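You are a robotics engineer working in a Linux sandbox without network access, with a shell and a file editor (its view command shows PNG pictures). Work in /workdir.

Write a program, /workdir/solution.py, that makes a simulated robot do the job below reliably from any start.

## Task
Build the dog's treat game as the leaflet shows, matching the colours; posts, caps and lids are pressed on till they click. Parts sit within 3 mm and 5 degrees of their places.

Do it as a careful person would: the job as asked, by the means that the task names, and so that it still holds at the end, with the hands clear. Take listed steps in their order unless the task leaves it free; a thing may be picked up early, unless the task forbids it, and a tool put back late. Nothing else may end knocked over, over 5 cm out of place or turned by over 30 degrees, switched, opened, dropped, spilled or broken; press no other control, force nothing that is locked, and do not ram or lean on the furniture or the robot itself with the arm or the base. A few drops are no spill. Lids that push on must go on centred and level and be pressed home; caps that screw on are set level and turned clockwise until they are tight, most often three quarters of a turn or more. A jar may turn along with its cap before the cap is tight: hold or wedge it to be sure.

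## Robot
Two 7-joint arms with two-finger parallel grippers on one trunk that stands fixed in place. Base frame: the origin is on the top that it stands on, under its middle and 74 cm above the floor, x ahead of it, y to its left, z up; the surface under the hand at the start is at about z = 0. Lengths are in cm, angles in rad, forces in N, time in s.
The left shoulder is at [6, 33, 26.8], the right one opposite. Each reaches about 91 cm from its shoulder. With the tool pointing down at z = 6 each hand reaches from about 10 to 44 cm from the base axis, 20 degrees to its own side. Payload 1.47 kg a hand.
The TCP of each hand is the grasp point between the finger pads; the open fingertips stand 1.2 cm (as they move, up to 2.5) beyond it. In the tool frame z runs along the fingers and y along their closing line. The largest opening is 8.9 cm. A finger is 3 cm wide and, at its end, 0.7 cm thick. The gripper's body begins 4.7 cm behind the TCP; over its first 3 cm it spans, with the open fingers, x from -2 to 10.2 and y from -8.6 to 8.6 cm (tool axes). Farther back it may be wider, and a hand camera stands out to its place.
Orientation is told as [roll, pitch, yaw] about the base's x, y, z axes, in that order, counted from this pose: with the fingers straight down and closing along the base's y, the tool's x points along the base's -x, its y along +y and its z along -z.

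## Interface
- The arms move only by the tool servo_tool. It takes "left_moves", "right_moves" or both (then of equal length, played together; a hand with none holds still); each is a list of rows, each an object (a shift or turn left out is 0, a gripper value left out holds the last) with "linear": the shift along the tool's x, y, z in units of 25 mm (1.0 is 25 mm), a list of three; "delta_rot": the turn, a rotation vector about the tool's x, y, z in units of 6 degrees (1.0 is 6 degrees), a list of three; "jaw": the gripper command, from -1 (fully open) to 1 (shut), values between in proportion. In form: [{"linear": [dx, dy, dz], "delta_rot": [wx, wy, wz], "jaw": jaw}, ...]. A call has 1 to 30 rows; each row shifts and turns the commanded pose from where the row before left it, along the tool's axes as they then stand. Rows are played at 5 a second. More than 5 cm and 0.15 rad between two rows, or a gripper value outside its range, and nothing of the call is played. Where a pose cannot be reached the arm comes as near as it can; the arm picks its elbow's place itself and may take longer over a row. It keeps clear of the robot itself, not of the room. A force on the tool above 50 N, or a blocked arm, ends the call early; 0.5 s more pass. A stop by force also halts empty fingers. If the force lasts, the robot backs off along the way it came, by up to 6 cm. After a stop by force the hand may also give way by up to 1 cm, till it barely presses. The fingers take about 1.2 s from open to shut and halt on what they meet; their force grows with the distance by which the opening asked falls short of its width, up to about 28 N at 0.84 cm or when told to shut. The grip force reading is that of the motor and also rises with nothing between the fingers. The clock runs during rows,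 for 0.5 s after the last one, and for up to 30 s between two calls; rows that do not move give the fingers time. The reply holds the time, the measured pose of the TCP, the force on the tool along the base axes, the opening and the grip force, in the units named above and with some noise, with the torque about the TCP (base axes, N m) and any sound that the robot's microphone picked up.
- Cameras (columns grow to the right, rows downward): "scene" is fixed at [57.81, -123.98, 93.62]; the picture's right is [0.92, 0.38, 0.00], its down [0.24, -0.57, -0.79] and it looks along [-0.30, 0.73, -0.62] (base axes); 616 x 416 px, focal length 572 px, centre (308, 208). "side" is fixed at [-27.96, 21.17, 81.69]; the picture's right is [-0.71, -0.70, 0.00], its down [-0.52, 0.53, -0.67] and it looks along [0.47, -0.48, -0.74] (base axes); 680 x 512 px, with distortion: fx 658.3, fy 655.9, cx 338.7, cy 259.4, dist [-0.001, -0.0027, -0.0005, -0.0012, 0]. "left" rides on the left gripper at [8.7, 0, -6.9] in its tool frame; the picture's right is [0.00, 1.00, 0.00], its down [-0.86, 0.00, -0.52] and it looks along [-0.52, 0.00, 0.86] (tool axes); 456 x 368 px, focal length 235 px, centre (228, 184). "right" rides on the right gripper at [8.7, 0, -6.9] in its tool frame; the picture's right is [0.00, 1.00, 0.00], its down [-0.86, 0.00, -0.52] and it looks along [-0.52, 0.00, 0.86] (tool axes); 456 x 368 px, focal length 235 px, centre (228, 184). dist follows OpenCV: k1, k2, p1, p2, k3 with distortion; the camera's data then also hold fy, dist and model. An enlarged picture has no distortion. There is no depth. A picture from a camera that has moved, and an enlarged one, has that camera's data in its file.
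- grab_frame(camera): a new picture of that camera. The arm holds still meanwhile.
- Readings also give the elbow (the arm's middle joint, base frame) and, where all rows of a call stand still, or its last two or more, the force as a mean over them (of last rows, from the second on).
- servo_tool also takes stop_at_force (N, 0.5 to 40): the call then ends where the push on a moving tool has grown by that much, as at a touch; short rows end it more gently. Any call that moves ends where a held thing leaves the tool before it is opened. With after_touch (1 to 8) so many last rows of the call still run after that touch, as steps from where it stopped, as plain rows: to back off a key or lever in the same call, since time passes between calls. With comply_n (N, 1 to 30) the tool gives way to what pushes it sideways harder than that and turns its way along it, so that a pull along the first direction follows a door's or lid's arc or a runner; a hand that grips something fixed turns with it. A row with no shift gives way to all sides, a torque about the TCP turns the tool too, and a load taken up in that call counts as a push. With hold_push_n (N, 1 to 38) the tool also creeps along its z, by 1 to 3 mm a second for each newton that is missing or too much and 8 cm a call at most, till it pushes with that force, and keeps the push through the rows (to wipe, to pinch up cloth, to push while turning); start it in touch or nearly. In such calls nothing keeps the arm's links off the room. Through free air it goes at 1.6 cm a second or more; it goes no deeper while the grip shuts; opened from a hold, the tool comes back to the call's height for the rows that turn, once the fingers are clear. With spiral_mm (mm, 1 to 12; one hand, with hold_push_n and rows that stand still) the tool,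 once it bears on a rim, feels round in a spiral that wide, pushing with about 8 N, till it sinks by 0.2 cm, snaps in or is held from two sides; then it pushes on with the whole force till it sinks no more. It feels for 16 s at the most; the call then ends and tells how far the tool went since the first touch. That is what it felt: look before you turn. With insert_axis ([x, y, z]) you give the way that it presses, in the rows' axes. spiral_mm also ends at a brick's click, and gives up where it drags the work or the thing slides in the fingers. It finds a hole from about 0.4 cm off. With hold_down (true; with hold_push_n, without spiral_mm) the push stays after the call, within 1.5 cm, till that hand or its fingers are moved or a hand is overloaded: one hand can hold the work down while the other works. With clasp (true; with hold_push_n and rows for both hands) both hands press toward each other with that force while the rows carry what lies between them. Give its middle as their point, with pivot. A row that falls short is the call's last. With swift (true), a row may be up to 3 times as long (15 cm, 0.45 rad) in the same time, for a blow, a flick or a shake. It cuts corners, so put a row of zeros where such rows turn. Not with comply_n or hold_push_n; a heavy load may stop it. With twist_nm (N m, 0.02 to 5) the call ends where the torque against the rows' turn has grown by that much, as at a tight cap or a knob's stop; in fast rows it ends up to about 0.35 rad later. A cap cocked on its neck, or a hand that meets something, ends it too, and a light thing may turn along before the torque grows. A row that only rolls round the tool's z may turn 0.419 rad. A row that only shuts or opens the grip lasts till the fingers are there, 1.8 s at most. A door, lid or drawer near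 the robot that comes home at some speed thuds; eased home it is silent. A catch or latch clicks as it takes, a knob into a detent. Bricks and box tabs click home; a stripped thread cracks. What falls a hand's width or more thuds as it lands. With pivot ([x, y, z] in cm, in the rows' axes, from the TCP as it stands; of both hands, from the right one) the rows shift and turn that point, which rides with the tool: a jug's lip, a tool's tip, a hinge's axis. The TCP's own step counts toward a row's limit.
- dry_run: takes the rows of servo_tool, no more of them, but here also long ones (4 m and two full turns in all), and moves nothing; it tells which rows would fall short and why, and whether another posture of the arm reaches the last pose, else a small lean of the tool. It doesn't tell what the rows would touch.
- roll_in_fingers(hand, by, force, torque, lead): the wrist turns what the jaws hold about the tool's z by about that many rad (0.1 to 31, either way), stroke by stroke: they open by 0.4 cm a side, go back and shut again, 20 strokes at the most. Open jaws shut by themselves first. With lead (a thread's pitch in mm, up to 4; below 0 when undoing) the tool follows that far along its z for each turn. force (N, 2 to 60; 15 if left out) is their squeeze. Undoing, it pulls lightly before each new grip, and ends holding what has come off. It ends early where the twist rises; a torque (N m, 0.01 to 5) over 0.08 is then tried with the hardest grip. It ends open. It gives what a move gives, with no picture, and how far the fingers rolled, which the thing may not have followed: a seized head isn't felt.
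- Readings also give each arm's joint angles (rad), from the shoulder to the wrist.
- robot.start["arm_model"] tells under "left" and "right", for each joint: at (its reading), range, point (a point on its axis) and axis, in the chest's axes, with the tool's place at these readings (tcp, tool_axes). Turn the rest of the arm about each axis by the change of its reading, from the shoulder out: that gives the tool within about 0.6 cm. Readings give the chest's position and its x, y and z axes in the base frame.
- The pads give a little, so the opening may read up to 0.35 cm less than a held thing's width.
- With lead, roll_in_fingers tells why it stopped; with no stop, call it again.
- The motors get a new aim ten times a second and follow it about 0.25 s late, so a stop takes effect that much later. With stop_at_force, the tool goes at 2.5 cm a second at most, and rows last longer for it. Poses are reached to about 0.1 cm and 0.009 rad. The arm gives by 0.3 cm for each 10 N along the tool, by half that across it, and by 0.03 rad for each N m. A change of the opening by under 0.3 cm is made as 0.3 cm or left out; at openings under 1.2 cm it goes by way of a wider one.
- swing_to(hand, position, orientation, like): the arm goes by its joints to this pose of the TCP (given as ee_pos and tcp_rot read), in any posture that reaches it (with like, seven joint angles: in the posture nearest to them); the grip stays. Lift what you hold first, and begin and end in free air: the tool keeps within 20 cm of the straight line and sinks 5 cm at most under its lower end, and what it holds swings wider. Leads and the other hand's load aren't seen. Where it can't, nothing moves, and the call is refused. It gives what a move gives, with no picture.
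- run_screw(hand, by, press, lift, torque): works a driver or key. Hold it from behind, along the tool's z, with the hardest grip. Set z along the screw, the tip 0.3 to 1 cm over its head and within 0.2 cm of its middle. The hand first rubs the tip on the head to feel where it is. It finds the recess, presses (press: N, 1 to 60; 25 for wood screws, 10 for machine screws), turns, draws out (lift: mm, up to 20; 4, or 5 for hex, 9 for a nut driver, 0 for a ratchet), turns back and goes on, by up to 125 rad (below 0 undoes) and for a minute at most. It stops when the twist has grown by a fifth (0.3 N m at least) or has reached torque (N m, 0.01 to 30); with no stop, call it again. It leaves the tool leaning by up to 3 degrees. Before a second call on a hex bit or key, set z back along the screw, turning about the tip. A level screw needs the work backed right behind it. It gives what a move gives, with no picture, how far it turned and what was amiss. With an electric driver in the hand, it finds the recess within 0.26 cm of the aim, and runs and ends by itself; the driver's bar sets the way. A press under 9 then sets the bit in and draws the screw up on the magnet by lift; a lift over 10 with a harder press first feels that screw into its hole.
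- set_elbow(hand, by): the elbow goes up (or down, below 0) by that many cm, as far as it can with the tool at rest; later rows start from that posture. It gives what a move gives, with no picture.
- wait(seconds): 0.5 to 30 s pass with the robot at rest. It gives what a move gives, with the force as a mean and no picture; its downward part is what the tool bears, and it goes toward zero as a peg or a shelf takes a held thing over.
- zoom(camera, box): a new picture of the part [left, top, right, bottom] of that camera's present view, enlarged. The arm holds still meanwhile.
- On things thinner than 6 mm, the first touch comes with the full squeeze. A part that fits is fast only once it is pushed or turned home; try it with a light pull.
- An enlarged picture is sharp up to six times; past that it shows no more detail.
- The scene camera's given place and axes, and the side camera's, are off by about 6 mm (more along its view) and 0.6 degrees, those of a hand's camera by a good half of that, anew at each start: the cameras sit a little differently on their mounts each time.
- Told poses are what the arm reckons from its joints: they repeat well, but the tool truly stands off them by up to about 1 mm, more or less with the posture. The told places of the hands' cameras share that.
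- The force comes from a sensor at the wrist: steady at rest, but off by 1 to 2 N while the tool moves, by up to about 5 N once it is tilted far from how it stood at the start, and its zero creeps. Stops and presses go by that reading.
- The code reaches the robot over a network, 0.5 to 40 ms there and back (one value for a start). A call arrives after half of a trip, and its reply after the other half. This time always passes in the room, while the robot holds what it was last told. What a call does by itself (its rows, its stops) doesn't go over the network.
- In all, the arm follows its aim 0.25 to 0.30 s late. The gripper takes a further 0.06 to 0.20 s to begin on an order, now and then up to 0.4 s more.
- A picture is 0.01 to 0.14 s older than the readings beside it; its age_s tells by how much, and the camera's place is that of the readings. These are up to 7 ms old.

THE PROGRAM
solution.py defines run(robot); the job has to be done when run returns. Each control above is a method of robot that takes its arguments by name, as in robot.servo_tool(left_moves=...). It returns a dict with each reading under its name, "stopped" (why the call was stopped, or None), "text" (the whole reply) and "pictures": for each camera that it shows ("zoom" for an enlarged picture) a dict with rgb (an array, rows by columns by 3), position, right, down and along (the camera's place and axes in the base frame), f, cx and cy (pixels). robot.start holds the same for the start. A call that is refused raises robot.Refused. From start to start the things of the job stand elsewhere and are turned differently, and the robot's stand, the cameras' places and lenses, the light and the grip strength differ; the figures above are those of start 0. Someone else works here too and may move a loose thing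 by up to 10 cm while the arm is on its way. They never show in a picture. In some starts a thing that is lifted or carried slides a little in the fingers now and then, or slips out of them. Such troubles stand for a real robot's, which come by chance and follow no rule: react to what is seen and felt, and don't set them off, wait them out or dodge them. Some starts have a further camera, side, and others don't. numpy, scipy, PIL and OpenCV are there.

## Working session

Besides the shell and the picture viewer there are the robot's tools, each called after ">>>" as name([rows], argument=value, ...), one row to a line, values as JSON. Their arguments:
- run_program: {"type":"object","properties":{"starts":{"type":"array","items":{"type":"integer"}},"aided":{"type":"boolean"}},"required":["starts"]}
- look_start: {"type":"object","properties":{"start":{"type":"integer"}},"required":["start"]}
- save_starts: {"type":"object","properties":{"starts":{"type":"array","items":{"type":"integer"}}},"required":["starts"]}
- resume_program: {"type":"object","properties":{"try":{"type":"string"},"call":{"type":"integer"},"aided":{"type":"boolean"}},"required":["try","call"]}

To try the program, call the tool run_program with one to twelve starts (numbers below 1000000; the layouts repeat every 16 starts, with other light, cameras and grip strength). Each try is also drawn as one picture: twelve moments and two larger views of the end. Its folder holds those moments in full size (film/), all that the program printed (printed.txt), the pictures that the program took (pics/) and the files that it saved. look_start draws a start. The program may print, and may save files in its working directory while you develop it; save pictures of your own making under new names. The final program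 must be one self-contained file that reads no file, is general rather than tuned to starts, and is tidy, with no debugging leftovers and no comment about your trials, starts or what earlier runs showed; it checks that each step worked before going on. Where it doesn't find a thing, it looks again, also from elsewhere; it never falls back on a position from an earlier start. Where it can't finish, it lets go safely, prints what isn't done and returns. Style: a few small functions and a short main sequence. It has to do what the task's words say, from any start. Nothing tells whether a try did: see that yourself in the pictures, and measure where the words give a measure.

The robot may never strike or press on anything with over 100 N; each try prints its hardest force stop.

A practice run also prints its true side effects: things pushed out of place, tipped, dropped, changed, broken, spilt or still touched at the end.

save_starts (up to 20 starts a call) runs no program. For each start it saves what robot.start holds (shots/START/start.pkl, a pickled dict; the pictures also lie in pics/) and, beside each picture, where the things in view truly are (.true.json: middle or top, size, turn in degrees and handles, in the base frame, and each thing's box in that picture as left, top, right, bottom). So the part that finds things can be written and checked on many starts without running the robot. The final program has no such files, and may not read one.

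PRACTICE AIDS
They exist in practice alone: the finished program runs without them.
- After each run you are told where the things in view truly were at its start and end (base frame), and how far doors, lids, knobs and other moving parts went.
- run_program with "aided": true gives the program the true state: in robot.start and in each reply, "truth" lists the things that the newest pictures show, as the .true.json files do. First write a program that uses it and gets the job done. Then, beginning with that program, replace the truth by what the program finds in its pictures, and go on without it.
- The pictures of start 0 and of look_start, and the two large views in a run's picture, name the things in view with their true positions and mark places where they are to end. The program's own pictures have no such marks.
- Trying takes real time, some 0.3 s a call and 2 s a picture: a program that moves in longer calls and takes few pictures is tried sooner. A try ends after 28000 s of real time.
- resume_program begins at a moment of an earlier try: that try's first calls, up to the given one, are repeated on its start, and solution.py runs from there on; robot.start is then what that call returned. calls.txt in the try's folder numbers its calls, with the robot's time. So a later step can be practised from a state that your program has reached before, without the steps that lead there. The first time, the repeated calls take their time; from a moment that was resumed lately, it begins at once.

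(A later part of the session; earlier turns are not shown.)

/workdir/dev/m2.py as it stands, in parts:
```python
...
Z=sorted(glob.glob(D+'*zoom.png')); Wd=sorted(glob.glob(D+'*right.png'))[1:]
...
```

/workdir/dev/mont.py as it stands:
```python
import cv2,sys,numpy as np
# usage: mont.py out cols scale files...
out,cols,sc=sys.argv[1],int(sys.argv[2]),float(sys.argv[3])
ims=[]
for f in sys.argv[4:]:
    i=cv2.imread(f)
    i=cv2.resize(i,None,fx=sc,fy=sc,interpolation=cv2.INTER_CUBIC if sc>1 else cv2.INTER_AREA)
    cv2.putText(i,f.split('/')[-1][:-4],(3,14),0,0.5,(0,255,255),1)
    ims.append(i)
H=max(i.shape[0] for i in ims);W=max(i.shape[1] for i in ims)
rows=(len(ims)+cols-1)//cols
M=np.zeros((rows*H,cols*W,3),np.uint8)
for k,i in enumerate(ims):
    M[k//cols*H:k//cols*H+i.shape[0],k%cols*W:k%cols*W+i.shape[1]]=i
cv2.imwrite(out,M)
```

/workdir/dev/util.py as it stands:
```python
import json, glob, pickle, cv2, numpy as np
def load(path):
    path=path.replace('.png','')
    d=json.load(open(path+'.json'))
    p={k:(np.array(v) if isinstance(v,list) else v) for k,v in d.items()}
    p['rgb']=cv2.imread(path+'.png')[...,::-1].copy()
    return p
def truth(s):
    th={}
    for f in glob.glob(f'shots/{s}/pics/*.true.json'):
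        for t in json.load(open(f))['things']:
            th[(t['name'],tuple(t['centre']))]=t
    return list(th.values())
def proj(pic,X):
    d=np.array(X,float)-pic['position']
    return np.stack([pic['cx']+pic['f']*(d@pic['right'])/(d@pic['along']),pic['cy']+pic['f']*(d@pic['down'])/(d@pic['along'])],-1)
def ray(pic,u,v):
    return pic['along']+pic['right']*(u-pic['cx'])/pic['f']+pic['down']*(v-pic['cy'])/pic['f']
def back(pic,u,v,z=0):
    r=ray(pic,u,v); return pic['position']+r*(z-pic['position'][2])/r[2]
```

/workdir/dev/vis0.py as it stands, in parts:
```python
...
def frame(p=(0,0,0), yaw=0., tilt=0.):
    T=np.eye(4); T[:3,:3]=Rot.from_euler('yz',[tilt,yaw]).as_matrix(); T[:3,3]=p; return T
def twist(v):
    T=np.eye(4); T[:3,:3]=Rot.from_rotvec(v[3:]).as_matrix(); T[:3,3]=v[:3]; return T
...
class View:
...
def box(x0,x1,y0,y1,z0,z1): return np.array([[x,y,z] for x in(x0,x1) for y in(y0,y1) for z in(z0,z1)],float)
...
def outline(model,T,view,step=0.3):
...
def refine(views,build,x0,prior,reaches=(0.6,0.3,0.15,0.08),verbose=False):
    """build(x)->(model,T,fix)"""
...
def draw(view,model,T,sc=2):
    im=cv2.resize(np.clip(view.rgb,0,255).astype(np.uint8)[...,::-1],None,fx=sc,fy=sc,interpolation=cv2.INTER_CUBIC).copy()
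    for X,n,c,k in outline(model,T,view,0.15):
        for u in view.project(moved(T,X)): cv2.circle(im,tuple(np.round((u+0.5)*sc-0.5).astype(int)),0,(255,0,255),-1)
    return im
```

```bash
cd /workdir; ls runs; sed -e "s/(right hand): the force on the tool changed by as much as was asked; the commanded pose now lies on the row's line, as far along as the tool got/FORCE/g" -e "s/'stops so far[^']*'//" runs/006_start0/printed.txt | cut -c1-520 | head -75
```

```text
002_start3
003_start0
004_start0
006_start0
arc left [40 38 35] 1.57 err [-0.01 -0.02 -0.01] [0.08, -0.466, -0.173, 2.128, -0.075, 1.47, -1.641] [-2.4, 34.59, 55.31] None
arc right [22.6  8.8 29. ] -1.92 err [ 0.09 -0.02  0.28] [-0.007, -0.236, 1.094, 1.958, 0.211, 1.297, -0.206] [1.51, -28.3, 55.9] None
grip yellow post t=22.2 p=[22.6, 8.76, 11.55] F=[0.1, -0.2, 0.0] M=[0.03, -0.01, 0.0] gap=2.99 g=27.9 stop=None []
lift t=23.8 p=[22.6, 8.73, 29.04] F=[-0.2, -0.2, -0.4] M=[0.05, -0.05, 0.01] gap=2.99 g=28.3 stop=None []
arc right [ 31.2 -27.1  29. ] -1.58 err [-0.17 -0.01 -0.08] [-0.023, -0.801, 0.182, 2.51, 0.127, 1.421, -1.468] [-11.41, -31.7, 50.88] None
over t=30.1 p=[31.25, -27.02, 15.22] F=[-0.1, 0.0, -0.7] M=[0.02, -0.02, 0.01] gap=2.99 g=28.3 stop=None []
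lower t=32.5 p=[31.29, -27.08, 14.01] F=[0.0, 0.0, -0.9] M=[0.01, -0.01, 0.01] gap=2.99 g=27.6 stop=stopped in row 9 FORCE ["stopped in row 9 FORCE"]
lower t=35.0 p=[31.36, -27.0, 12.53] F=[-4.0, -0.9, 11.8] M=[-0.06, 0.32, -0.06] gap=2.99 g=27.6 stop=None []
lower t=37.6 p=[31.34, -26.96, 11.14] F=[-11.6, -1.6, 26.4] M=[-0.04, 0.33, 0.0] gap=2.99 g=28.0 stop=None ['heard: snap']
lower t=40.2 p=[31.37, -26.94, 9.08] F=[-10.8, -1.7, 26.3] M=[-0.02, 0.37, 0.03] gap=2.99 g=27.7 stop=None []
open t=42.0 p=[31.33, -26.96, 9.07] F=[0.1, 0.0, 0.0] M=[0.0, 0.02, 0.01] gap=5.0 g=0.1 stop=None []
   TRUTH [('treat game board', [27.3, -27.0, 1.4], -91.0, 0, [0.0, 2.7]), ('yellow post', [31.3, -27.0, 6.9], -91.0, 0, [0.9, 12.9])]
arc right [15.1 -4.7 29. ] -1.76 err [-0.01 -0.04  0.14] [0.213, -0.92, 0.702, 2.377, 0.539, 1.555, -0.705] [-15.1, -34.1, 47.82] None
grip blue post t=53.4 p=[15.15, -4.62, 11.51] F=[0.0, -0.1, 0.5] M=[0.0, 0.0, 0.0] gap=2.99 g=27.8 stop=None []
lift t=55.1 p=[15.12, -4.72, 29.0] F=[0.1, -0.1, -0.7] M=[0.04, 0.0, 0.0] gap=2.99 g=27.7 stop=None []
arc right [ 31.1 -36.8  29. ] -1.58 err [-0.02 -0.03  0.05] [-0.105, -0.799, -0.035, 2.515, -0.023, 1.422, -1.686] [-11.28, -31.38, 50.99] None
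over t=61.2 p=[31.11, -36.8, 15.2] F=[0.2, 0.0, -0.8] M=[0.02, 0.03, 0.02] gap=2.99 g=27.4 stop=None []
lower t=63.4 p=[31.22, -36.83, 14.24] F=[-0.3, 0.2, 0.1] M=[0.03, 0.02, 0.0] gap=2.99 g=27.3 stop=stopped in row 8 FORCE ["stopped in row 8 FORCE"]
push 30 {'spiral_mm': 4} t=80.5 p=[31.1, -36.69, 14.0] F=[-1.9, -1.7, 8.7] M=[-0.23, 0.11, -0.03] gap=2.99 g=28.3 stop=None ['the right tool went since the first touch: [-0.14, 0.13, -0.23]']
open t=82.1 p=[31.1, -36.7, 14.0] F=[0.1, -0.2, 0.0] M=[0.04, 0.01, 0.02] gap=5.0 g=0.1 stop=None []
   TRUTH [('treat game board', [27.3, -27.0, 1.4], -91.0, 0, [0.0, 2.7]), ('blue post', [31.3, -33.6, 6.7], -89.0, 41, [1.2, 12.2])]
arc right [11.9  0.7 29. ] -1.08 err [0.13 0.04 0.18] [0.412, -0.691, 0.74, 2.279, 0.45, 1.422, -1.096] [-9.8, -36.0, 51.79] None
grip red post t=94.9 p=[11.99, 0.76, 11.5] F=[-0.1, -0.1, 0.1] M=[0.07, 0.02, 0.01] gap=2.99 g=27.9 stop=None []
lift t=96.5 p=[11.87, 0.61, 28.97] F=[0.3, -0.1, -0.7] M=[0.02, 0.05, 0.01] gap=2.99 g=27.7 stop=None []
arc right [ 31.4 -17.7  29. ] -1.58 err [ 0.01  0.02 -0.03] [0.079, -0.684, 0.347, 2.417, 0.223, 1.381, -1.248] [-8.81, -32.4, 52.59] None
over t=101.8 p=[31.37, -17.68, 15.16] F=[0.0, -0.1, -0.6] M=[0.03, -0.01, 0.01] gap=2.99 g=28.5 stop=None []
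lower t=103.9 p=[31.31, -17.67, 14.21] F=[-0.3, -0.2, 0.6] M=[-0.02, 0.02, 0.01] gap=2.99 g=28.4 stop=stopped in row 8 FORCE ["stopped in row 8 FORCE"]
push 30 {'spiral_mm': 4} t=121.1 p=[31.75, -17.57, 14.05] F=[-5.1, 2.8, 7.4] M=[0.39, 0.5, 0.09] gap=2.99 g=28.3 stop=None ['the right tool went since the first touch: [0.4, 0.06, -0.15]']
open t=123.1 p=[31.73, -17.56, 14.04] F=[0.0, 0.2, -0.1] M=[0.0, -0.02, 0.01] gap=5.0 g=0.0 stop=None []
   TRUTH [('treat game board', [27.3, -27.0, 1.4], -91.0, 0, [0.0, 2.7]), ('red post', [31.5, -9.1, 3.7], 89.0, 98, [1.3, 6.1])]
arc right [ 22.1 -48.7  29. ] 1.85 err [-0.12  0.12 -0.05] [-0.967, -0.923, 0.124, 2.567, 0.101, 1.496, 0.396] [-4.9, -16.0, 48.59] None
grip treat tube t=138.3 p=[22.1, -48.69, 9.96] F=[0.0, -0.3, 0.3] M=[0.06, 0.0, 0.01] gap=4.39 g=26.5 stop=None []
lift t=139.8 p=[22.02, -48.59, 29.04] F=[0.2, -0.2, -0.8] M=[0.06, 0.01, 0.01] gap=4.39 g=27.1 stop=None []
arc right [ 31.3 -22.3  29. ] 1.56 err [-0.08  0.03 -0.03] [-0.763, -1.093, 0.707, 2.417, 0.618, 1.676, 1.265] [-9.1, -13.8, 43.8] None
over t=145.2 p=[31.31, -22.29, 17.7] F=[0.3, -0.1, -0.5] M=[0.04, 0.03, 0.01] gap=4.39 g=26.8 stop=None []
lower t=149.8 p=[31.35, -22.29, 14.04] F=[-0.1, -0.1, 0.2] M=[0.02, 0.0, 0.01] gap=4.39 g=26.6 stop=stopped in row 20 FORCE ["stopped in row 20 FORCE"]
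open t=150.9 p=[31.35, -22.29, 14.04] F=[0.1, -0.2, 0.0] M=[0.05, 0.0, 0.01] gap=6.52 g=0.1 stop=None []
   TRUTH [('treat game board', [27.3, -27.0, 1.4], -91.0, 0, [0.0, 2.7]), ('treat tube', [26.8, -16.5, 4.9], -157.0, 90, [1.1, 8.7]), ('treat tube', [8.7, -62.0, 5.0], -79.0, 0, [0.0, 10.0])]
arc right [  8.7 -62.   29. ] 1.76 err [-0.12  0.14  0.07] [-1.272, -0.663, -0.157, 2.431, -0.098, 1.372, 0.003] [1.12, -19.9, 53.12] None
grip treat tube t=164.6 p=[8.64, -62.05, 10.06] F=[0.2, -0.3, 0.0] M=[0.08, 0.04, 0.01] gap=4.39 g=26.6 stop=None []
lift t=166.1 p=[8.72, -61.94, 28.98] F=[-0.1, 0.0, -0.2] M=[0.01, -0.01, 0.01] gap=4.39 g=27.4 stop=None []
arc right [ 31.2 -31.9  29. ] 1.56 err [-0.08 -0.03  0.06] [-0.897, -1.044, 0.574, 2.484, 0.497, 1.614, 1.021] [-6.21, -13.19, 45.3] None
over t=172.3 p=[31.26, -31.92, 17.39] F=[1.2, -9.4, 20.7] M=[-0.2, -0.04, 0.06] gap=4.25 g=24.2 stop=None []
lower t=173.3 p=[31.24, -31.97, 17.38] F=[-0.5, -1.9, 1.4] M=[-0.02, 0.06, 0.02] gap=4.25 g=23.6 stop=stopped in row 2 FORCE ["stopped in row 2 FORCE"]
open t=174.4 p=[31.23, -31.97, 17.38] F=[-0.1, -0.3, -0.2] M=[0.07, -0.02, 0.0] gap=6.48 g=0.0 stop=None []
   TRUTH [('treat game board', [27.3, -27.0, 1.4], -91.0, 0, [0.0, 2.7]), ('treat tube', [26.8, -16.5, 4.9], -157.0, 90, [1.1, 8.7]), ('treat tube', [33.2, -45.8, 5.0], 99.0, 179, [0.0, 10.1])]
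arc right [21.  0. 29.] -1.54 err [0.04 0.   0.  ] [0.117, -0.625, 0.799, 2.229, 0.44, 1.393, -0.871] [-8.5, -30.91, 52.7] None
grip yellow post cap t=189.3 p=[21.0, 0.03, 2.64] F=[0.0, 0.0, 0.2] M=[0.03, 0.01, 0.01] gap=3.82 g=28.3 stop=None []
lift t=191.5 p=[21.05, -0.13, 29.05] F=[0.0, -0.2, -0.3] M=[0.05, -0.01, 0.0] gap=3.82 g=27.8 stop=None []
arc right [ 31.2 -27.1  29. ] -1.58 err [ 0.08  0.09 -0.01] [-0.01, -0.78, 0.171, 2.498, 0.12, 1.422, -1.463] [-10.9, -31.9, 51.31] None
over t=197.0 p=[31.26, -27.04, 16.31] F=[-0.1, -0.5, -0.4] M=[0.09, -0.02, 0.01] gap=3.82 g=27.8 stop=None []
lower t=199.0 p=[31.28, -27.07, 15.56] F=[-0.4, -0.4, 0.3] M=[0.06, -0.03, 0.01] gap=3.82 g=27.6 stop=stopped in row 7 FORCE ["stopped in row 7 FORCE"]
lower t=200.6 p=[31.27, -27.1, 15.55] F=[0.3, -0.1, 0.6] M=[0.07, -0.01, 0.01] gap=3.82 g=27.6 stop=stopped in row 5 FORCE ["stopped in row 5 FORCE"]
lower t=202.5 p=[31.36, -27.08, 15.58] F=[-0.5, -0.5, 0.9] M=[0.09, -0.03, 0.01] gap=3.82 g=27.9 stop=stopped in row 7 FORCE ["stopped in row 7 FORCE"]
lower t=204.9 p=[31.29, -27.14, 15.53] F=[-0.4, -0.3, 0.7] M=[0.07, 0.0, 0.02] gap=3.82 g=28.0 stop=stopped in row 9 FORCE ["stopped in row 9 FORCE"]
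open t=206.1 p=[31.29, -27.14, 15.52] F=[-0.1, -0.2, -0.1] M=[0.04, -0.02, 0.01] gap=6.01 g=0.0 stop=None []
   TRUTH [('treat game board', [27.3, -27.0, 1.4], -91.0, 0, [0.0, 2.7]), ('yellow post cap', [31.3, -28.4, 12.7], -91.0, 48, [10.6, 14.8])]
arc right [40.  -9.6 29. ] -2.04 err [-0.06  0.07 -0.03] [-0.044, -0.271, 0.578, 2.096, 0.154, 1.278, -0.625] [2.5, -29.99, 56.21] None
grip blue post cap t=216.9 p=[40.09, -9.63, 2.65] F=[-0.2, -0.5, -0.3] M=[0.09, -0.03, 0.01] gap=0.0 g=22.5 stop=None []
lift t=218.9 p=[40.04, -9.53, 28.91] F=[-0.3, -0.4, -0.2] M=[0.06, -0.06, 0.01] gap=0.0 g=23.6 stop=None []
arc right [ 31.1 -36.8  29. ] -1.58 err [0.02 0.04 0.05] [-0.152, -0.791, -0.002, 2.508, 0.002, 1.426, -1.709] [-10.89, -30.4, 51.19] None
over t=224.4 p=[31.07, -36.81, 16.36] F=[-0.1, -0.5, 0.0] M=[0.08, -0.02, 0.0] gap=0.0 g=22.7 stop=None []
lower t=228.2 p=[31.11, -36.81, 13.16] F=[-0.3, -0.2, -0.2] M=[0.04, -0.05, 0.01] gap=0.0 g=22.8 stop=None []
push 30 {'spiral_mm': 4} t=236.6 p=[31.38, -38.0, 8.13] F=[0.4, -0.3, 0.1] M=[0.07, 0.03, 0.01] gap=0.0 g=22.0 stop=stopped in row 10 (right hand): it sank and bears again, or is held from two sides; the commanded pose is now the measured one ['the right tool went since the first touch: [0.09, -1.06, -1.17]', 'stopped in row 10 (right hand): it sank and bears again, or is held from two sides; the commanded pose is now the measured one']
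open t=238.4 p=[31.45, -38.03, 8.11] F=[-0.1, -0.3, -0.2] M=[0.07, -0.02, 0.01] gap=6.01 g=0.1 stop=None []
   TRUTH [('treat game board', [27.3, -26.9, 1.4], -91.0, 0, [0.0, 2.7]), ('blue post cap', [43.7, -15.0, 1.0], -118.0, 0, [0.0, 2.0])]
arc right [26.6 15.2 29. ] -1.88 err [ 0.09 -0.03 -0.06] [0.394, 0.23, 0.871, 1.67, -0.187, 1.328, 0.044] [13.71, -25.5, 54.59] None
grip red post cap t=253.4 p=[26.65, 15.18, 2.61] F=[-0.2, -0.2, -0.1] M=[0.07, -0.04, 0.0] gap=3.82 g=27.4 stop=None []
lift t=255.4 p=[26.46, 15.07, 29.03] F=[0.1, -0.2, -0.2] M=[0.04, 0.0, 0.0] gap=3.82 g=27.0 stop=None []
arc right [ 31.4 -17.7  29. ] -1.58 err [-0.06  0.03 -0.06] [0.154, -0.667, 0.297, 2.419, 0.182, 1.375, -1.204] [-8.2, -33.69, 52.91] None
over t=260.9 p=[31.31, -17.68, 16.38] F=[-0.3, -0.4, 0.0] M=[0.08, -0.06, 0.0] gap=3.82 g=27.4 stop=None []
lower t=264.7 p=[31.36, -17.74, 13.09] F=[-0.1, -0.2, -0.1] M=[0.06, -0.02, 0.0] gap=3.82 g=27.0 stop=None []
push 30 {'spiral_mm': 4} t=281.6 p=[30.89, -17.75, 5.23] F=[0.7, 0.2, 2.5] M=[-0.01, -0.07, 0.02] gap=3.82 g=26.7 stop=None ['the right tool went since the first touch: [-0.61, -0.07, -3.95]']
open t=282.8 p=[30.88, -17.78, 5.14] F=[-0.2, -0.1, -0.2] M=[0.05, -0.05, 0.02] gap=6.01 g=0.0 stop=None []
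   TRUTH [('treat game board', [27.3, -26.9, 1.4], -91.0, 0, [0.0, 2.7]), ('red post cap', [30.9, -17.7, 3.7], -88.0, 0, [2.7, 4.7])]
```

View /workdir/runs/006_start0/film.png

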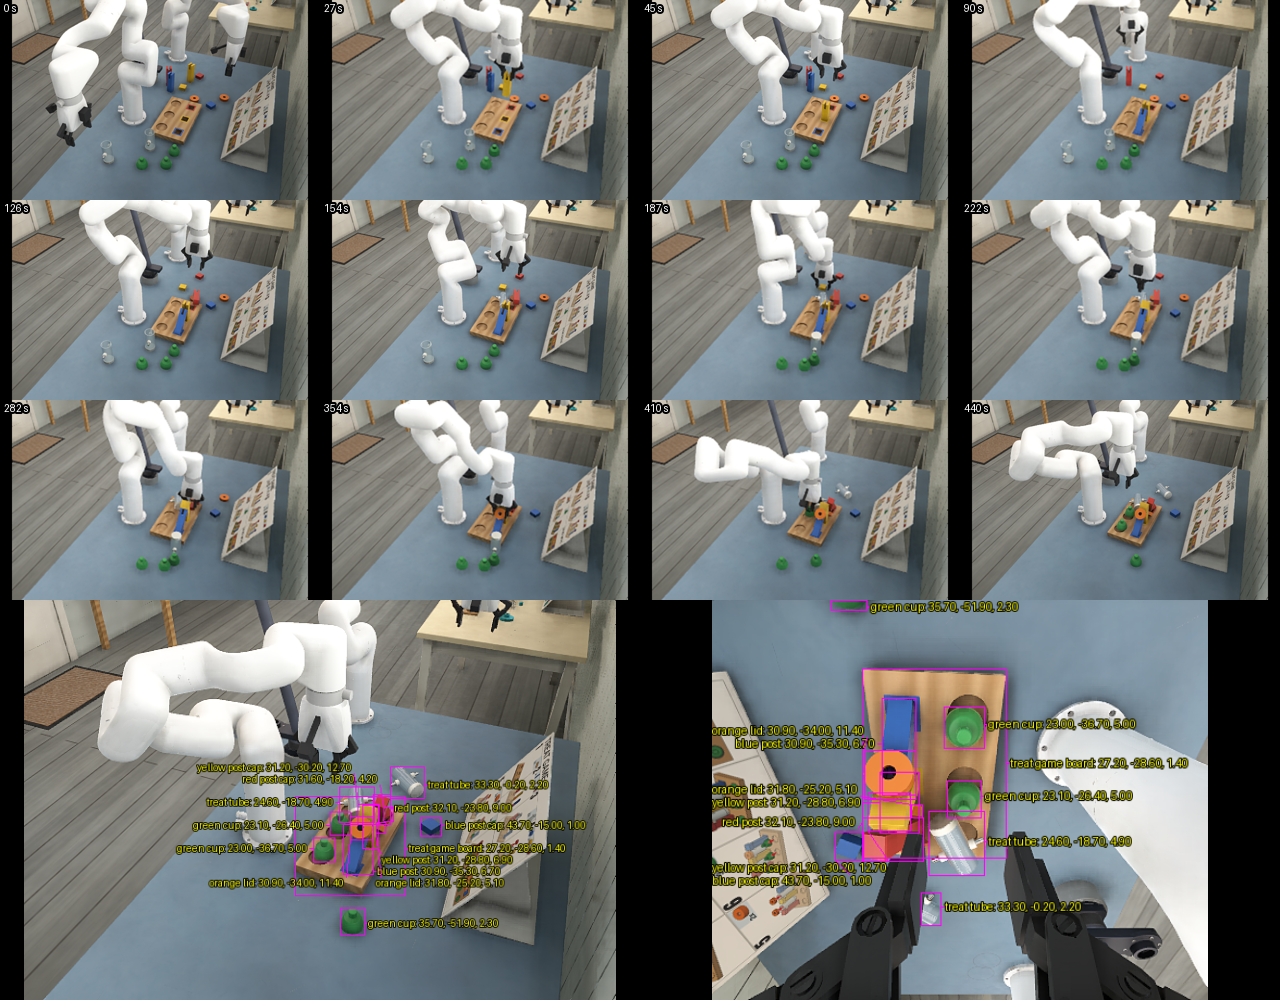

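```bash
cd /workdir/runs/006_start0/pics; f=($(ls *right.png)); echo ${f[@]}; python3 /workdir/dev/mont.py /workdir/dev/a.png 3 1.4 ${f[1]} ${f[2]} ${f[3]} ${f[7]} ${f[11]} ${f[17]}; cd /workdir; cat > dev/m3.py <<'E'
exec(open('dev/m2.py').read().split('views=')[0])
fix=np.load('dev/fix0.npy')
# free 6-dof fit of the board in each wide view
for f in Wd:
    v=View(load(f),fix); T0=frame([27.24,-27.07,0],np.radians(-90.7))
    o=outline(B,T0,v)
    if sum(len(a[0]) for a in o)<330: continue
    y,rr,_=refine([v],lambda y:(B,T0@twist(y),None),np.zeros(6),np.array([1,1,1,.05,.05,.05]),reaches=(.8,.4,.2,.1))
    print(f[-13:],v.told[:3,3],y[:3]*10,np.degrees(y[3:]),len(rr),round(np.median(abs(rr))*10,3))
E
python3 dev/m3.py
```

```text
000_right.png 019_right.png 029_right.png 044_right.png 050_right.png 066_right.png 072_right.png 087_right.png 092_right.png 107_right.png 111_right.png 126_right.png 134_right.png 148_right.png 154_right.png 168_right.png 174_right.png 187_right.png 195_right.png 209_right.png 215_right.png 229_right.png 233_right.png 246_right.png 251_right.png 264_right.png 269_right.png
007_right.png [ 32.23 -35.69  30.94] [ 0.141  0.078 -0.269] [-0.024  0.073  0.062] 528 0.131
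010_right.png [ 40.92 -27.02  30.89] [ 0.023  0.253 -0.341] [ 0.262 -0.112 -0.03 ] 614 0.191
014_right.png [ 32.27 -18.44  30.96] [0.061 0.221 0.189] [0.227 0.084 0.108] 508 0.139
017_right.png [ 32.11 -18.31  20.82] [-0.157 -0.101  0.077] [0.338 0.065 0.017] 474 0.119
020_right.png [ 40.84 -27.13  21.01] [ 0.134  0.018 -0.056] [ 0.276 -0.079  0.027] 583 0.142
024_right.png [ 32.19 -35.69  20.78] [ 0.442 -0.036  0.192] [ 0.181 -0.148 -0.117] 464 0.092
030_right.png [ 28.42 -65.63  22.3 ] [-3.289 -0.851 -0.566] [-0.54   0.066  0.096] 351 0.365
037_right.png [ 16.22 -64.27  22.54] [-6.132  1.739 -1.531] [ 0.035 -0.102 -0.239] 177 0.134
040_right.png [ 29.84 -67.28  17.37] [-6.25   0.304 -0.537] [-0.016 -0.304 -0.023] 449 0.383
046_right.png [ 10.32 -70.58  22.38] [-4.884 -0.261 -0.359] [-0.439 -0.494 -0.495] 159 0.142
054_right.png [  0.23 -63.66  22.41] [-6.548  3.77  -2.45 ] [-0.34  -0.109  0.011] 97 0.221
057_right.png [ 10.91 -72.75  17.41] [-9.186  2.146 -1.475] [ 0.238 -0.267 -0.064] 278 0.387
065_right.png [52.8   3.86 22.52] [ 7.143 -7.185 -4.985] [-0.53   0.108 -0.034] 338 0.329
069_right.png [41.12  7.24 22.47] [ 7.609 -1.327 -4.167] [ 0.225 -0.083  0.199] 351 0.344
076_right.png [54.85  4.81 17.47] [ 8.338 -7.627 -3.728] [ 0.03  -0.32   0.596] 456 0.529
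082_right.png [29.14 23.44 22.53] [ 2.428  0.929 -0.736] [-0.839  0.324  0.211] 322 0.576
093_right.png [30.07 25.55 17.49] [ 6.127  0.344 -1.347] [ 0.018  0.357 -0.085] 413 0.565
099_right.png [25.54 16.94 23.9 ] [ 3.642  0.651 -0.611] [0.055 0.479 0.036] 198 0.135
102_right.png [14.42 11.74 23.91] [ 3.084  1.67  -1.142] [-0.864  0.205  0.44 ] 293 0.536
109_right.png [26.24 19.07 18.98] [ 1.458  0.987 -0.337] [-0.683  0.38   0.372] 461 0.297
```

View /workdir/dev/a.png

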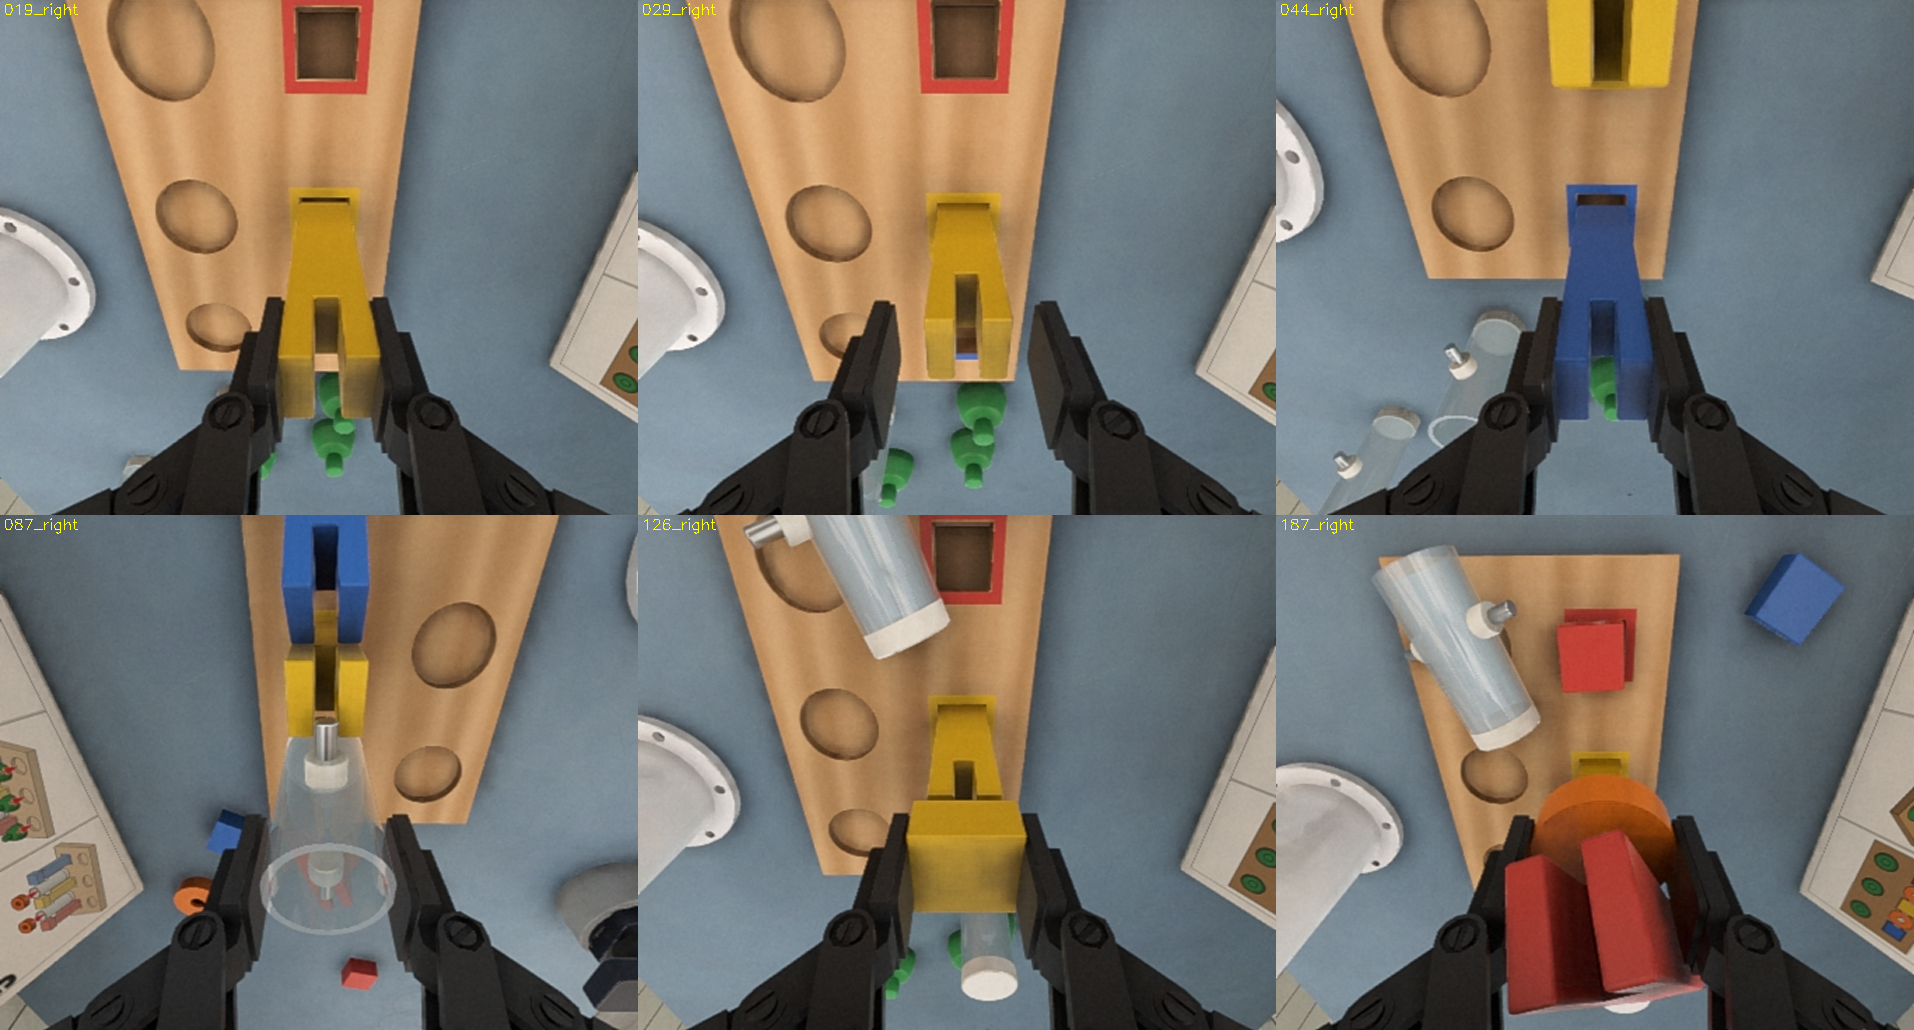

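```bash
cd /workdir; cat > dev/m4.py <<'E'
exec(open('dev/m2.py').read().split('views=')[0])
import vis0
L={'k':np.zeros(4)}
def project(s,X,T=None):
    T=s.T if T is None else T
    q=(X-T[:3,3])@T[:3,:3]; u=q[...,:2]/np.maximum(q[...,2:],1); k=L['k']
    d=1 if s.f>240 else 1+k[1]*np.minimum((u**2).sum(-1,keepdims=True),2)
    return (u*d*(1+k[0])+k[2:])*s.f+s.c
View.project=project
T0=frame([27.24,-27.07,0],np.radians(-90.7))
views=[View(load(f)) for f in Z[:6]+Wd]
views=[v for v in views if v.f>240 or sum(len(a[0]) for a in outline(B,T0,v))>330]
for pr in ([1e-6]*4,[.05,1e-6,1e-6,1e-6],[1e-6,.05,1e-6,1e-6],[.05,.05,1e-6,1e-6],[.05,.05,.02,.02]):
    def build(x): L['k']=x[10:]; return B,frame([x[0],x[1],x[9]],x[2]),twist(x[3:9])
    x0=np.r_[27.2,-27,np.radians(-91),-.35,0,-.35,np.zeros(8)]
    x,rr,obs=refine(views,build,x0,np.r_[1,1,.1,.4,.4,.4,.01,.01,.01,.1,pr],reaches=(1,0.6,0.3,0.2),verbose=True)
    print(x[:2],np.degrees(x[2]),x[3:6],np.degrees(x[6:9]),x[9],x[10:]*100)
    if pr[0]>.01 and pr[1]<.01: keep=x
x=keep; m,T,fix=build(x)
for v in views:
    v.T=v.told@fix
    y,rr,_=refine([v],lambda y:(B,T@twist(y),None),np.zeros(6),np.array([1,1,1,.05,.05,.05]),reaches=(.4,.2,.1))
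    print(v.told[:3,3],y[:3]*10,np.degrees(y[3:]),len(rr),round(np.median(abs(rr))*10,3))
E
python3 dev/m4.py
```

```text
n 8638 median|r| mm 0.3369416356627044 mean 0.11612316464364109
[ 27.243 -27.082] -90.74581043324794 [-0.348 -0.027 -0.285] [ 0.203  0.035 -0.067] -0.0657944832374408 [ 0.  0.  0. -0.]
n 8638 median|r| mm 0.3361116485400231 mean 0.11547044903212839
[ 27.243 -27.082] -90.74064496267349 [-0.348 -0.033 -0.321] [ 0.184  0.035 -0.069] -0.05892281051178861 [ 0.108 -0.     0.    -0.   ]
n 8636 median|r| mm 0.3312469770448736 mean 0.11650831348953647
[ 27.243 -27.082] -90.74559144389474 [-0.347 -0.026 -0.294] [ 0.198  0.033 -0.069] -0.059134836320365786 [ 0.     0.026  0.    -0.   ]
n 8636 median|r| mm 0.33447656253488556 mean 0.1171870159348557
[ 27.243 -27.082] -90.73986463397307 [-0.347 -0.03  -0.324] [ 0.184  0.034 -0.071] -0.054753186360536305 [ 0.106  0.002  0.    -0.   ]
n 8644 median|r| mm 0.3299392119486441 mean 0.11086395712582282
[ 27.243 -27.083] -90.7376227301009 [-0.326 -0.028 -0.331] [ 0.276  0.099 -0.085] -0.027173131471558823 [ 0.093 -0.113  0.202 -0.211]
[ 32.23 -35.71  30.92] [-0.378 -0.239 -0.595] [-0.304  0.262  0.053] 202 0.058
[ 40.92 -27.03  30.89] [ 0.05  -0.424  0.929] [-1.479 -0.301 -0.056] 276 0.102
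[ 32.27 -18.45  30.96] [ 0.076 -0.006  0.542] [-0.252 -0.1    0.095] 212 0.072
[ 32.11 -18.31  20.83] [-0.196  0.059 -0.069] [ 0.453 -0.155  0.024] 258 0.083
[ 40.84 -27.13  21.  ] [ 0.055 -1.094  1.343] [-2.039 -0.334  0.066] 277 0.138
[ 32.19 -35.69  20.78] [ 0.205 -0.158  0.171] [-0.173 -0.141 -0.155] 247 0.075
[ 32.23 -35.69  30.94] [-0.09   0.029 -0.44 ] [-0.017  0.092  0.025] 528 0.13
[ 40.92 -27.02  30.89] [-0.135  0.156 -0.543] [ 0.241 -0.131 -0.062] 614 0.191
[ 32.27 -18.44  30.96] [-0.085  0.227 -0.014] [0.263 0.068 0.076] 508 0.144
[ 32.11 -18.31  20.82] [-0.385 -0.133 -0.066] [ 0.362  0.054 -0.018] 474 0.124
[ 40.84 -27.13  21.01] [-0.059  0.027 -0.183] [ 0.26  -0.096 -0.006] 583 0.144
[ 32.19 -35.69  20.78] [ 0.331 -0.054  0.099] [ 0.185 -0.14  -0.151] 464 0.093
[ 28.42 -65.63  22.3 ] [-3.373 -0.475 -0.775] [-0.538  0.067  0.074] 350 0.38
[ 16.22 -64.27  22.54] [-6.262  2.168 -1.611] [ 0.066 -0.075 -0.282] 177 0.139
[ 29.84 -67.28  17.37] [-6.466  0.229 -0.749] [-0.072 -0.339 -0.019] 448 0.375
[ 10.32 -70.58  22.38] [-4.719  0.149 -0.593] [-0.426 -0.52  -0.548] 159 0.135
[  0.23 -63.66  22.41] [-7.427  5.197 -3.235] [-0.015 -0.163 -0.066] 94 0.199
[ 10.91 -72.75  17.41] [-9.523  2.218 -1.709] [ 0.168 -0.275 -0.072] 276 0.363
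[52.8   3.86 22.52] [ 6.846 -7.657 -5.113] [-0.549  0.092 -0.075] 340 0.314
[41.12  7.24 22.47] [ 7.271 -1.684 -4.419] [ 0.27  -0.089  0.17 ] 351 0.334
[54.85  4.81 17.47] [ 8.088 -8.123 -3.495] [ 0.061 -0.335  0.533] 456 0.52
[29.14 23.44 22.53] [ 2.235  0.333 -0.765] [-0.782  0.307  0.172] 322 0.616
[30.07 25.55 17.49] [ 6.543 -0.183 -1.278] [ 0.01   0.321 -0.114] 413 0.595
[25.54 16.94 23.9 ] [ 3.569  0.134 -0.664] [ 0.056  0.465 -0.003] 198 0.149
[26.24 19.07 18.98] [ 0.813  0.497 -0.188] [-0.631  0.308  0.324] 461 0.278
```

```bash
cd /workdir; cat > dev/m5.py <<'E'
exec(open('dev/m2.py').read().split('views=')[0])
def board(d):
    sp,ys,fo,fi,L,W,z0,z1,zf=d
    m=[]
    for c,x in (('red',-sp),('yellow',0),('blue',sp)):
        m.append((box(x-fo,x+fo,ys-fo,ys+fo,zf,zf),c,1)); m.append((box(x-fi,x+fi,ys-fi,ys+fi,zf,zf),c,-1))
    m.append((box(-L,L,-W,W,z0,z1),'wood',1))
    return m
d0=np.array([9.6,4,2.2,1.56,14.5,8.5,0,2.7,2.7])
T0=frame([27.24,-27.07,0],np.radians(-90.7))
views=[View(load(f)) for f in Z[:6]+Wd]
views=[v for v in views if v.f>240 or sum(len(a[0]) for a in outline(B,T0,v))>330]
def build(x): return board(x[9:]),frame([x[0],x[1],0],x[2]),twist(x[3:9])
x0=np.r_[27.2,-27,np.radians(-91),-.35,0,-.35,np.zeros(3),d0]
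x,rr,obs=refine(views,build,x0,np.r_[1,1,.1,.4,.4,.4,.01,.01,.01,np.full(9,.3)],reaches=(1,0.6,0.3,0.2),verbose=True)
print(x[:2],np.degrees(x[2]),x[3:6],np.degrees(x[6:9]),x[9:])
m,T,fix=build(x); np.save('dev/fix0.npy',fix)
for v in views:
    v.T=v.told@fix
    y,rr,_=refine([v],lambda y:(m,T@twist(y),None),np.zeros(6),np.array([1,1,1,.05,.05,.05]),reaches=(.4,.2,.1))
    print(v.told[:3,3],y[:3]*10,np.degrees(y[3:]),len(rr),round(np.median(abs(rr))*10,3))
cv2.imwrite('dev/a.png',np.hstack([draw(views[14],m,T),draw(views[20],m,T)]))
E
python3 dev/m5.py
```

```text
n 8555 median|r| mm 0.26909089585645135 mean 0.013260821235848411
[ 27.249 -27.074] -90.74658561618848 [-0.335 -0.021 -0.273] [ 0.17   0.007 -0.069] [ 9.594  3.992  2.191  1.538 14.467  8.482  0.314  2.655  2.675]
[ 32.23 -35.71  30.92] [ 0.003 -0.351  0.491] [-0.68  -0.208  0.023] 200 0.081
[ 40.92 -27.03  30.89] [0.101 0.188 0.343] [-0.281 -0.279 -0.053] 270 0.079
[ 32.27 -18.45  30.96] [0.158 0.082 0.647] [-0.091  0.236  0.124] 209 0.069
[ 32.11 -18.31  20.83] [-0.141  0.022  0.152] [0.232 0.056 0.021] 250 0.076
[ 40.84 -27.13  21.  ] [ 0.106 -0.114  0.45 ] [-0.509 -0.18   0.042] 272 0.079
[ 32.19 -35.69  20.78] [ 0.489 -0.211  0.594] [-0.316 -0.358 -0.177] 243 0.077
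[ 32.23 -35.69  30.94] [-0.177  0.049 -0.261] [-0.164  0.14   0.016] 528 0.108
[ 40.92 -27.02  30.89] [-0.096  0.312 -0.025] [ 0.178 -0.102 -0.078] 609 0.125
[ 32.27 -18.44  30.96] [0.144 0.219 0.307] [0.124 0.042 0.059] 505 0.112
[ 32.11 -18.31  20.82] [-0.186 -0.086 -0.021] [ 0.265  0.011 -0.023] 468 0.096
[ 40.84 -27.13  21.01] [ 0.042  0.084 -0.03 ] [ 0.179 -0.066  0.01 ] 577 0.111
[ 32.19 -35.69  20.78] [ 0.211 -0.061  0.007] [ 0.053 -0.108 -0.158] 465 0.082
[ 28.42 -65.63  22.3 ] [-1.729 -0.532 -0.415] [-0.284  0.049  0.027] 346 0.237
[ 16.22 -64.27  22.54] [-1.843  1.664 -0.607] [ 0.041  0.19  -0.202] 174 0.221
[ 29.84 -67.28  17.37] [-1.918  0.222 -0.315] [-0.027  0.082  0.023] 444 0.325
[ 10.32 -70.58  22.38] [ 2.469 -1.937  1.488] [-0.563 -0.402 -0.502] 159 0.153
[  0.23 -63.66  22.41] [ 1.704 -1.755  1.251] [-0.227 -0.147 -0.04 ] 91 0.181
[ 10.91 -72.75  17.41] [-0.405 -0.03   0.059] [ 0.182 -0.048  0.003] 274 0.297
[52.8   3.86 22.52] [ 0.078 -0.56   0.079] [0.064 0.011 0.08 ] 334 0.149
[41.12  7.24 22.47] [ 0.031 -0.025 -0.618] [0.213 0.126 0.068] 344 0.236
[54.85  4.81 17.47] [-0.405 -0.511  0.047] [0.051 0.004 0.156] 450 0.339
[29.14 23.44 22.53] [-1.8   -0.065  0.271] [ 0.218  0.28  -0.076] 310 0.45
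[30.07 25.55 17.49] [-0.636 -0.119 -0.341] [ 0.233 -0.021  0.004] 407 0.484
[25.54 16.94 23.9 ] [-0.978  0.044  0.309] [0.124 0.095 0.077] 195 0.136
[26.24 19.07 18.98] [-1.411  0.057  0.094] [-0.058  0.142  0.272] 456 0.182
```

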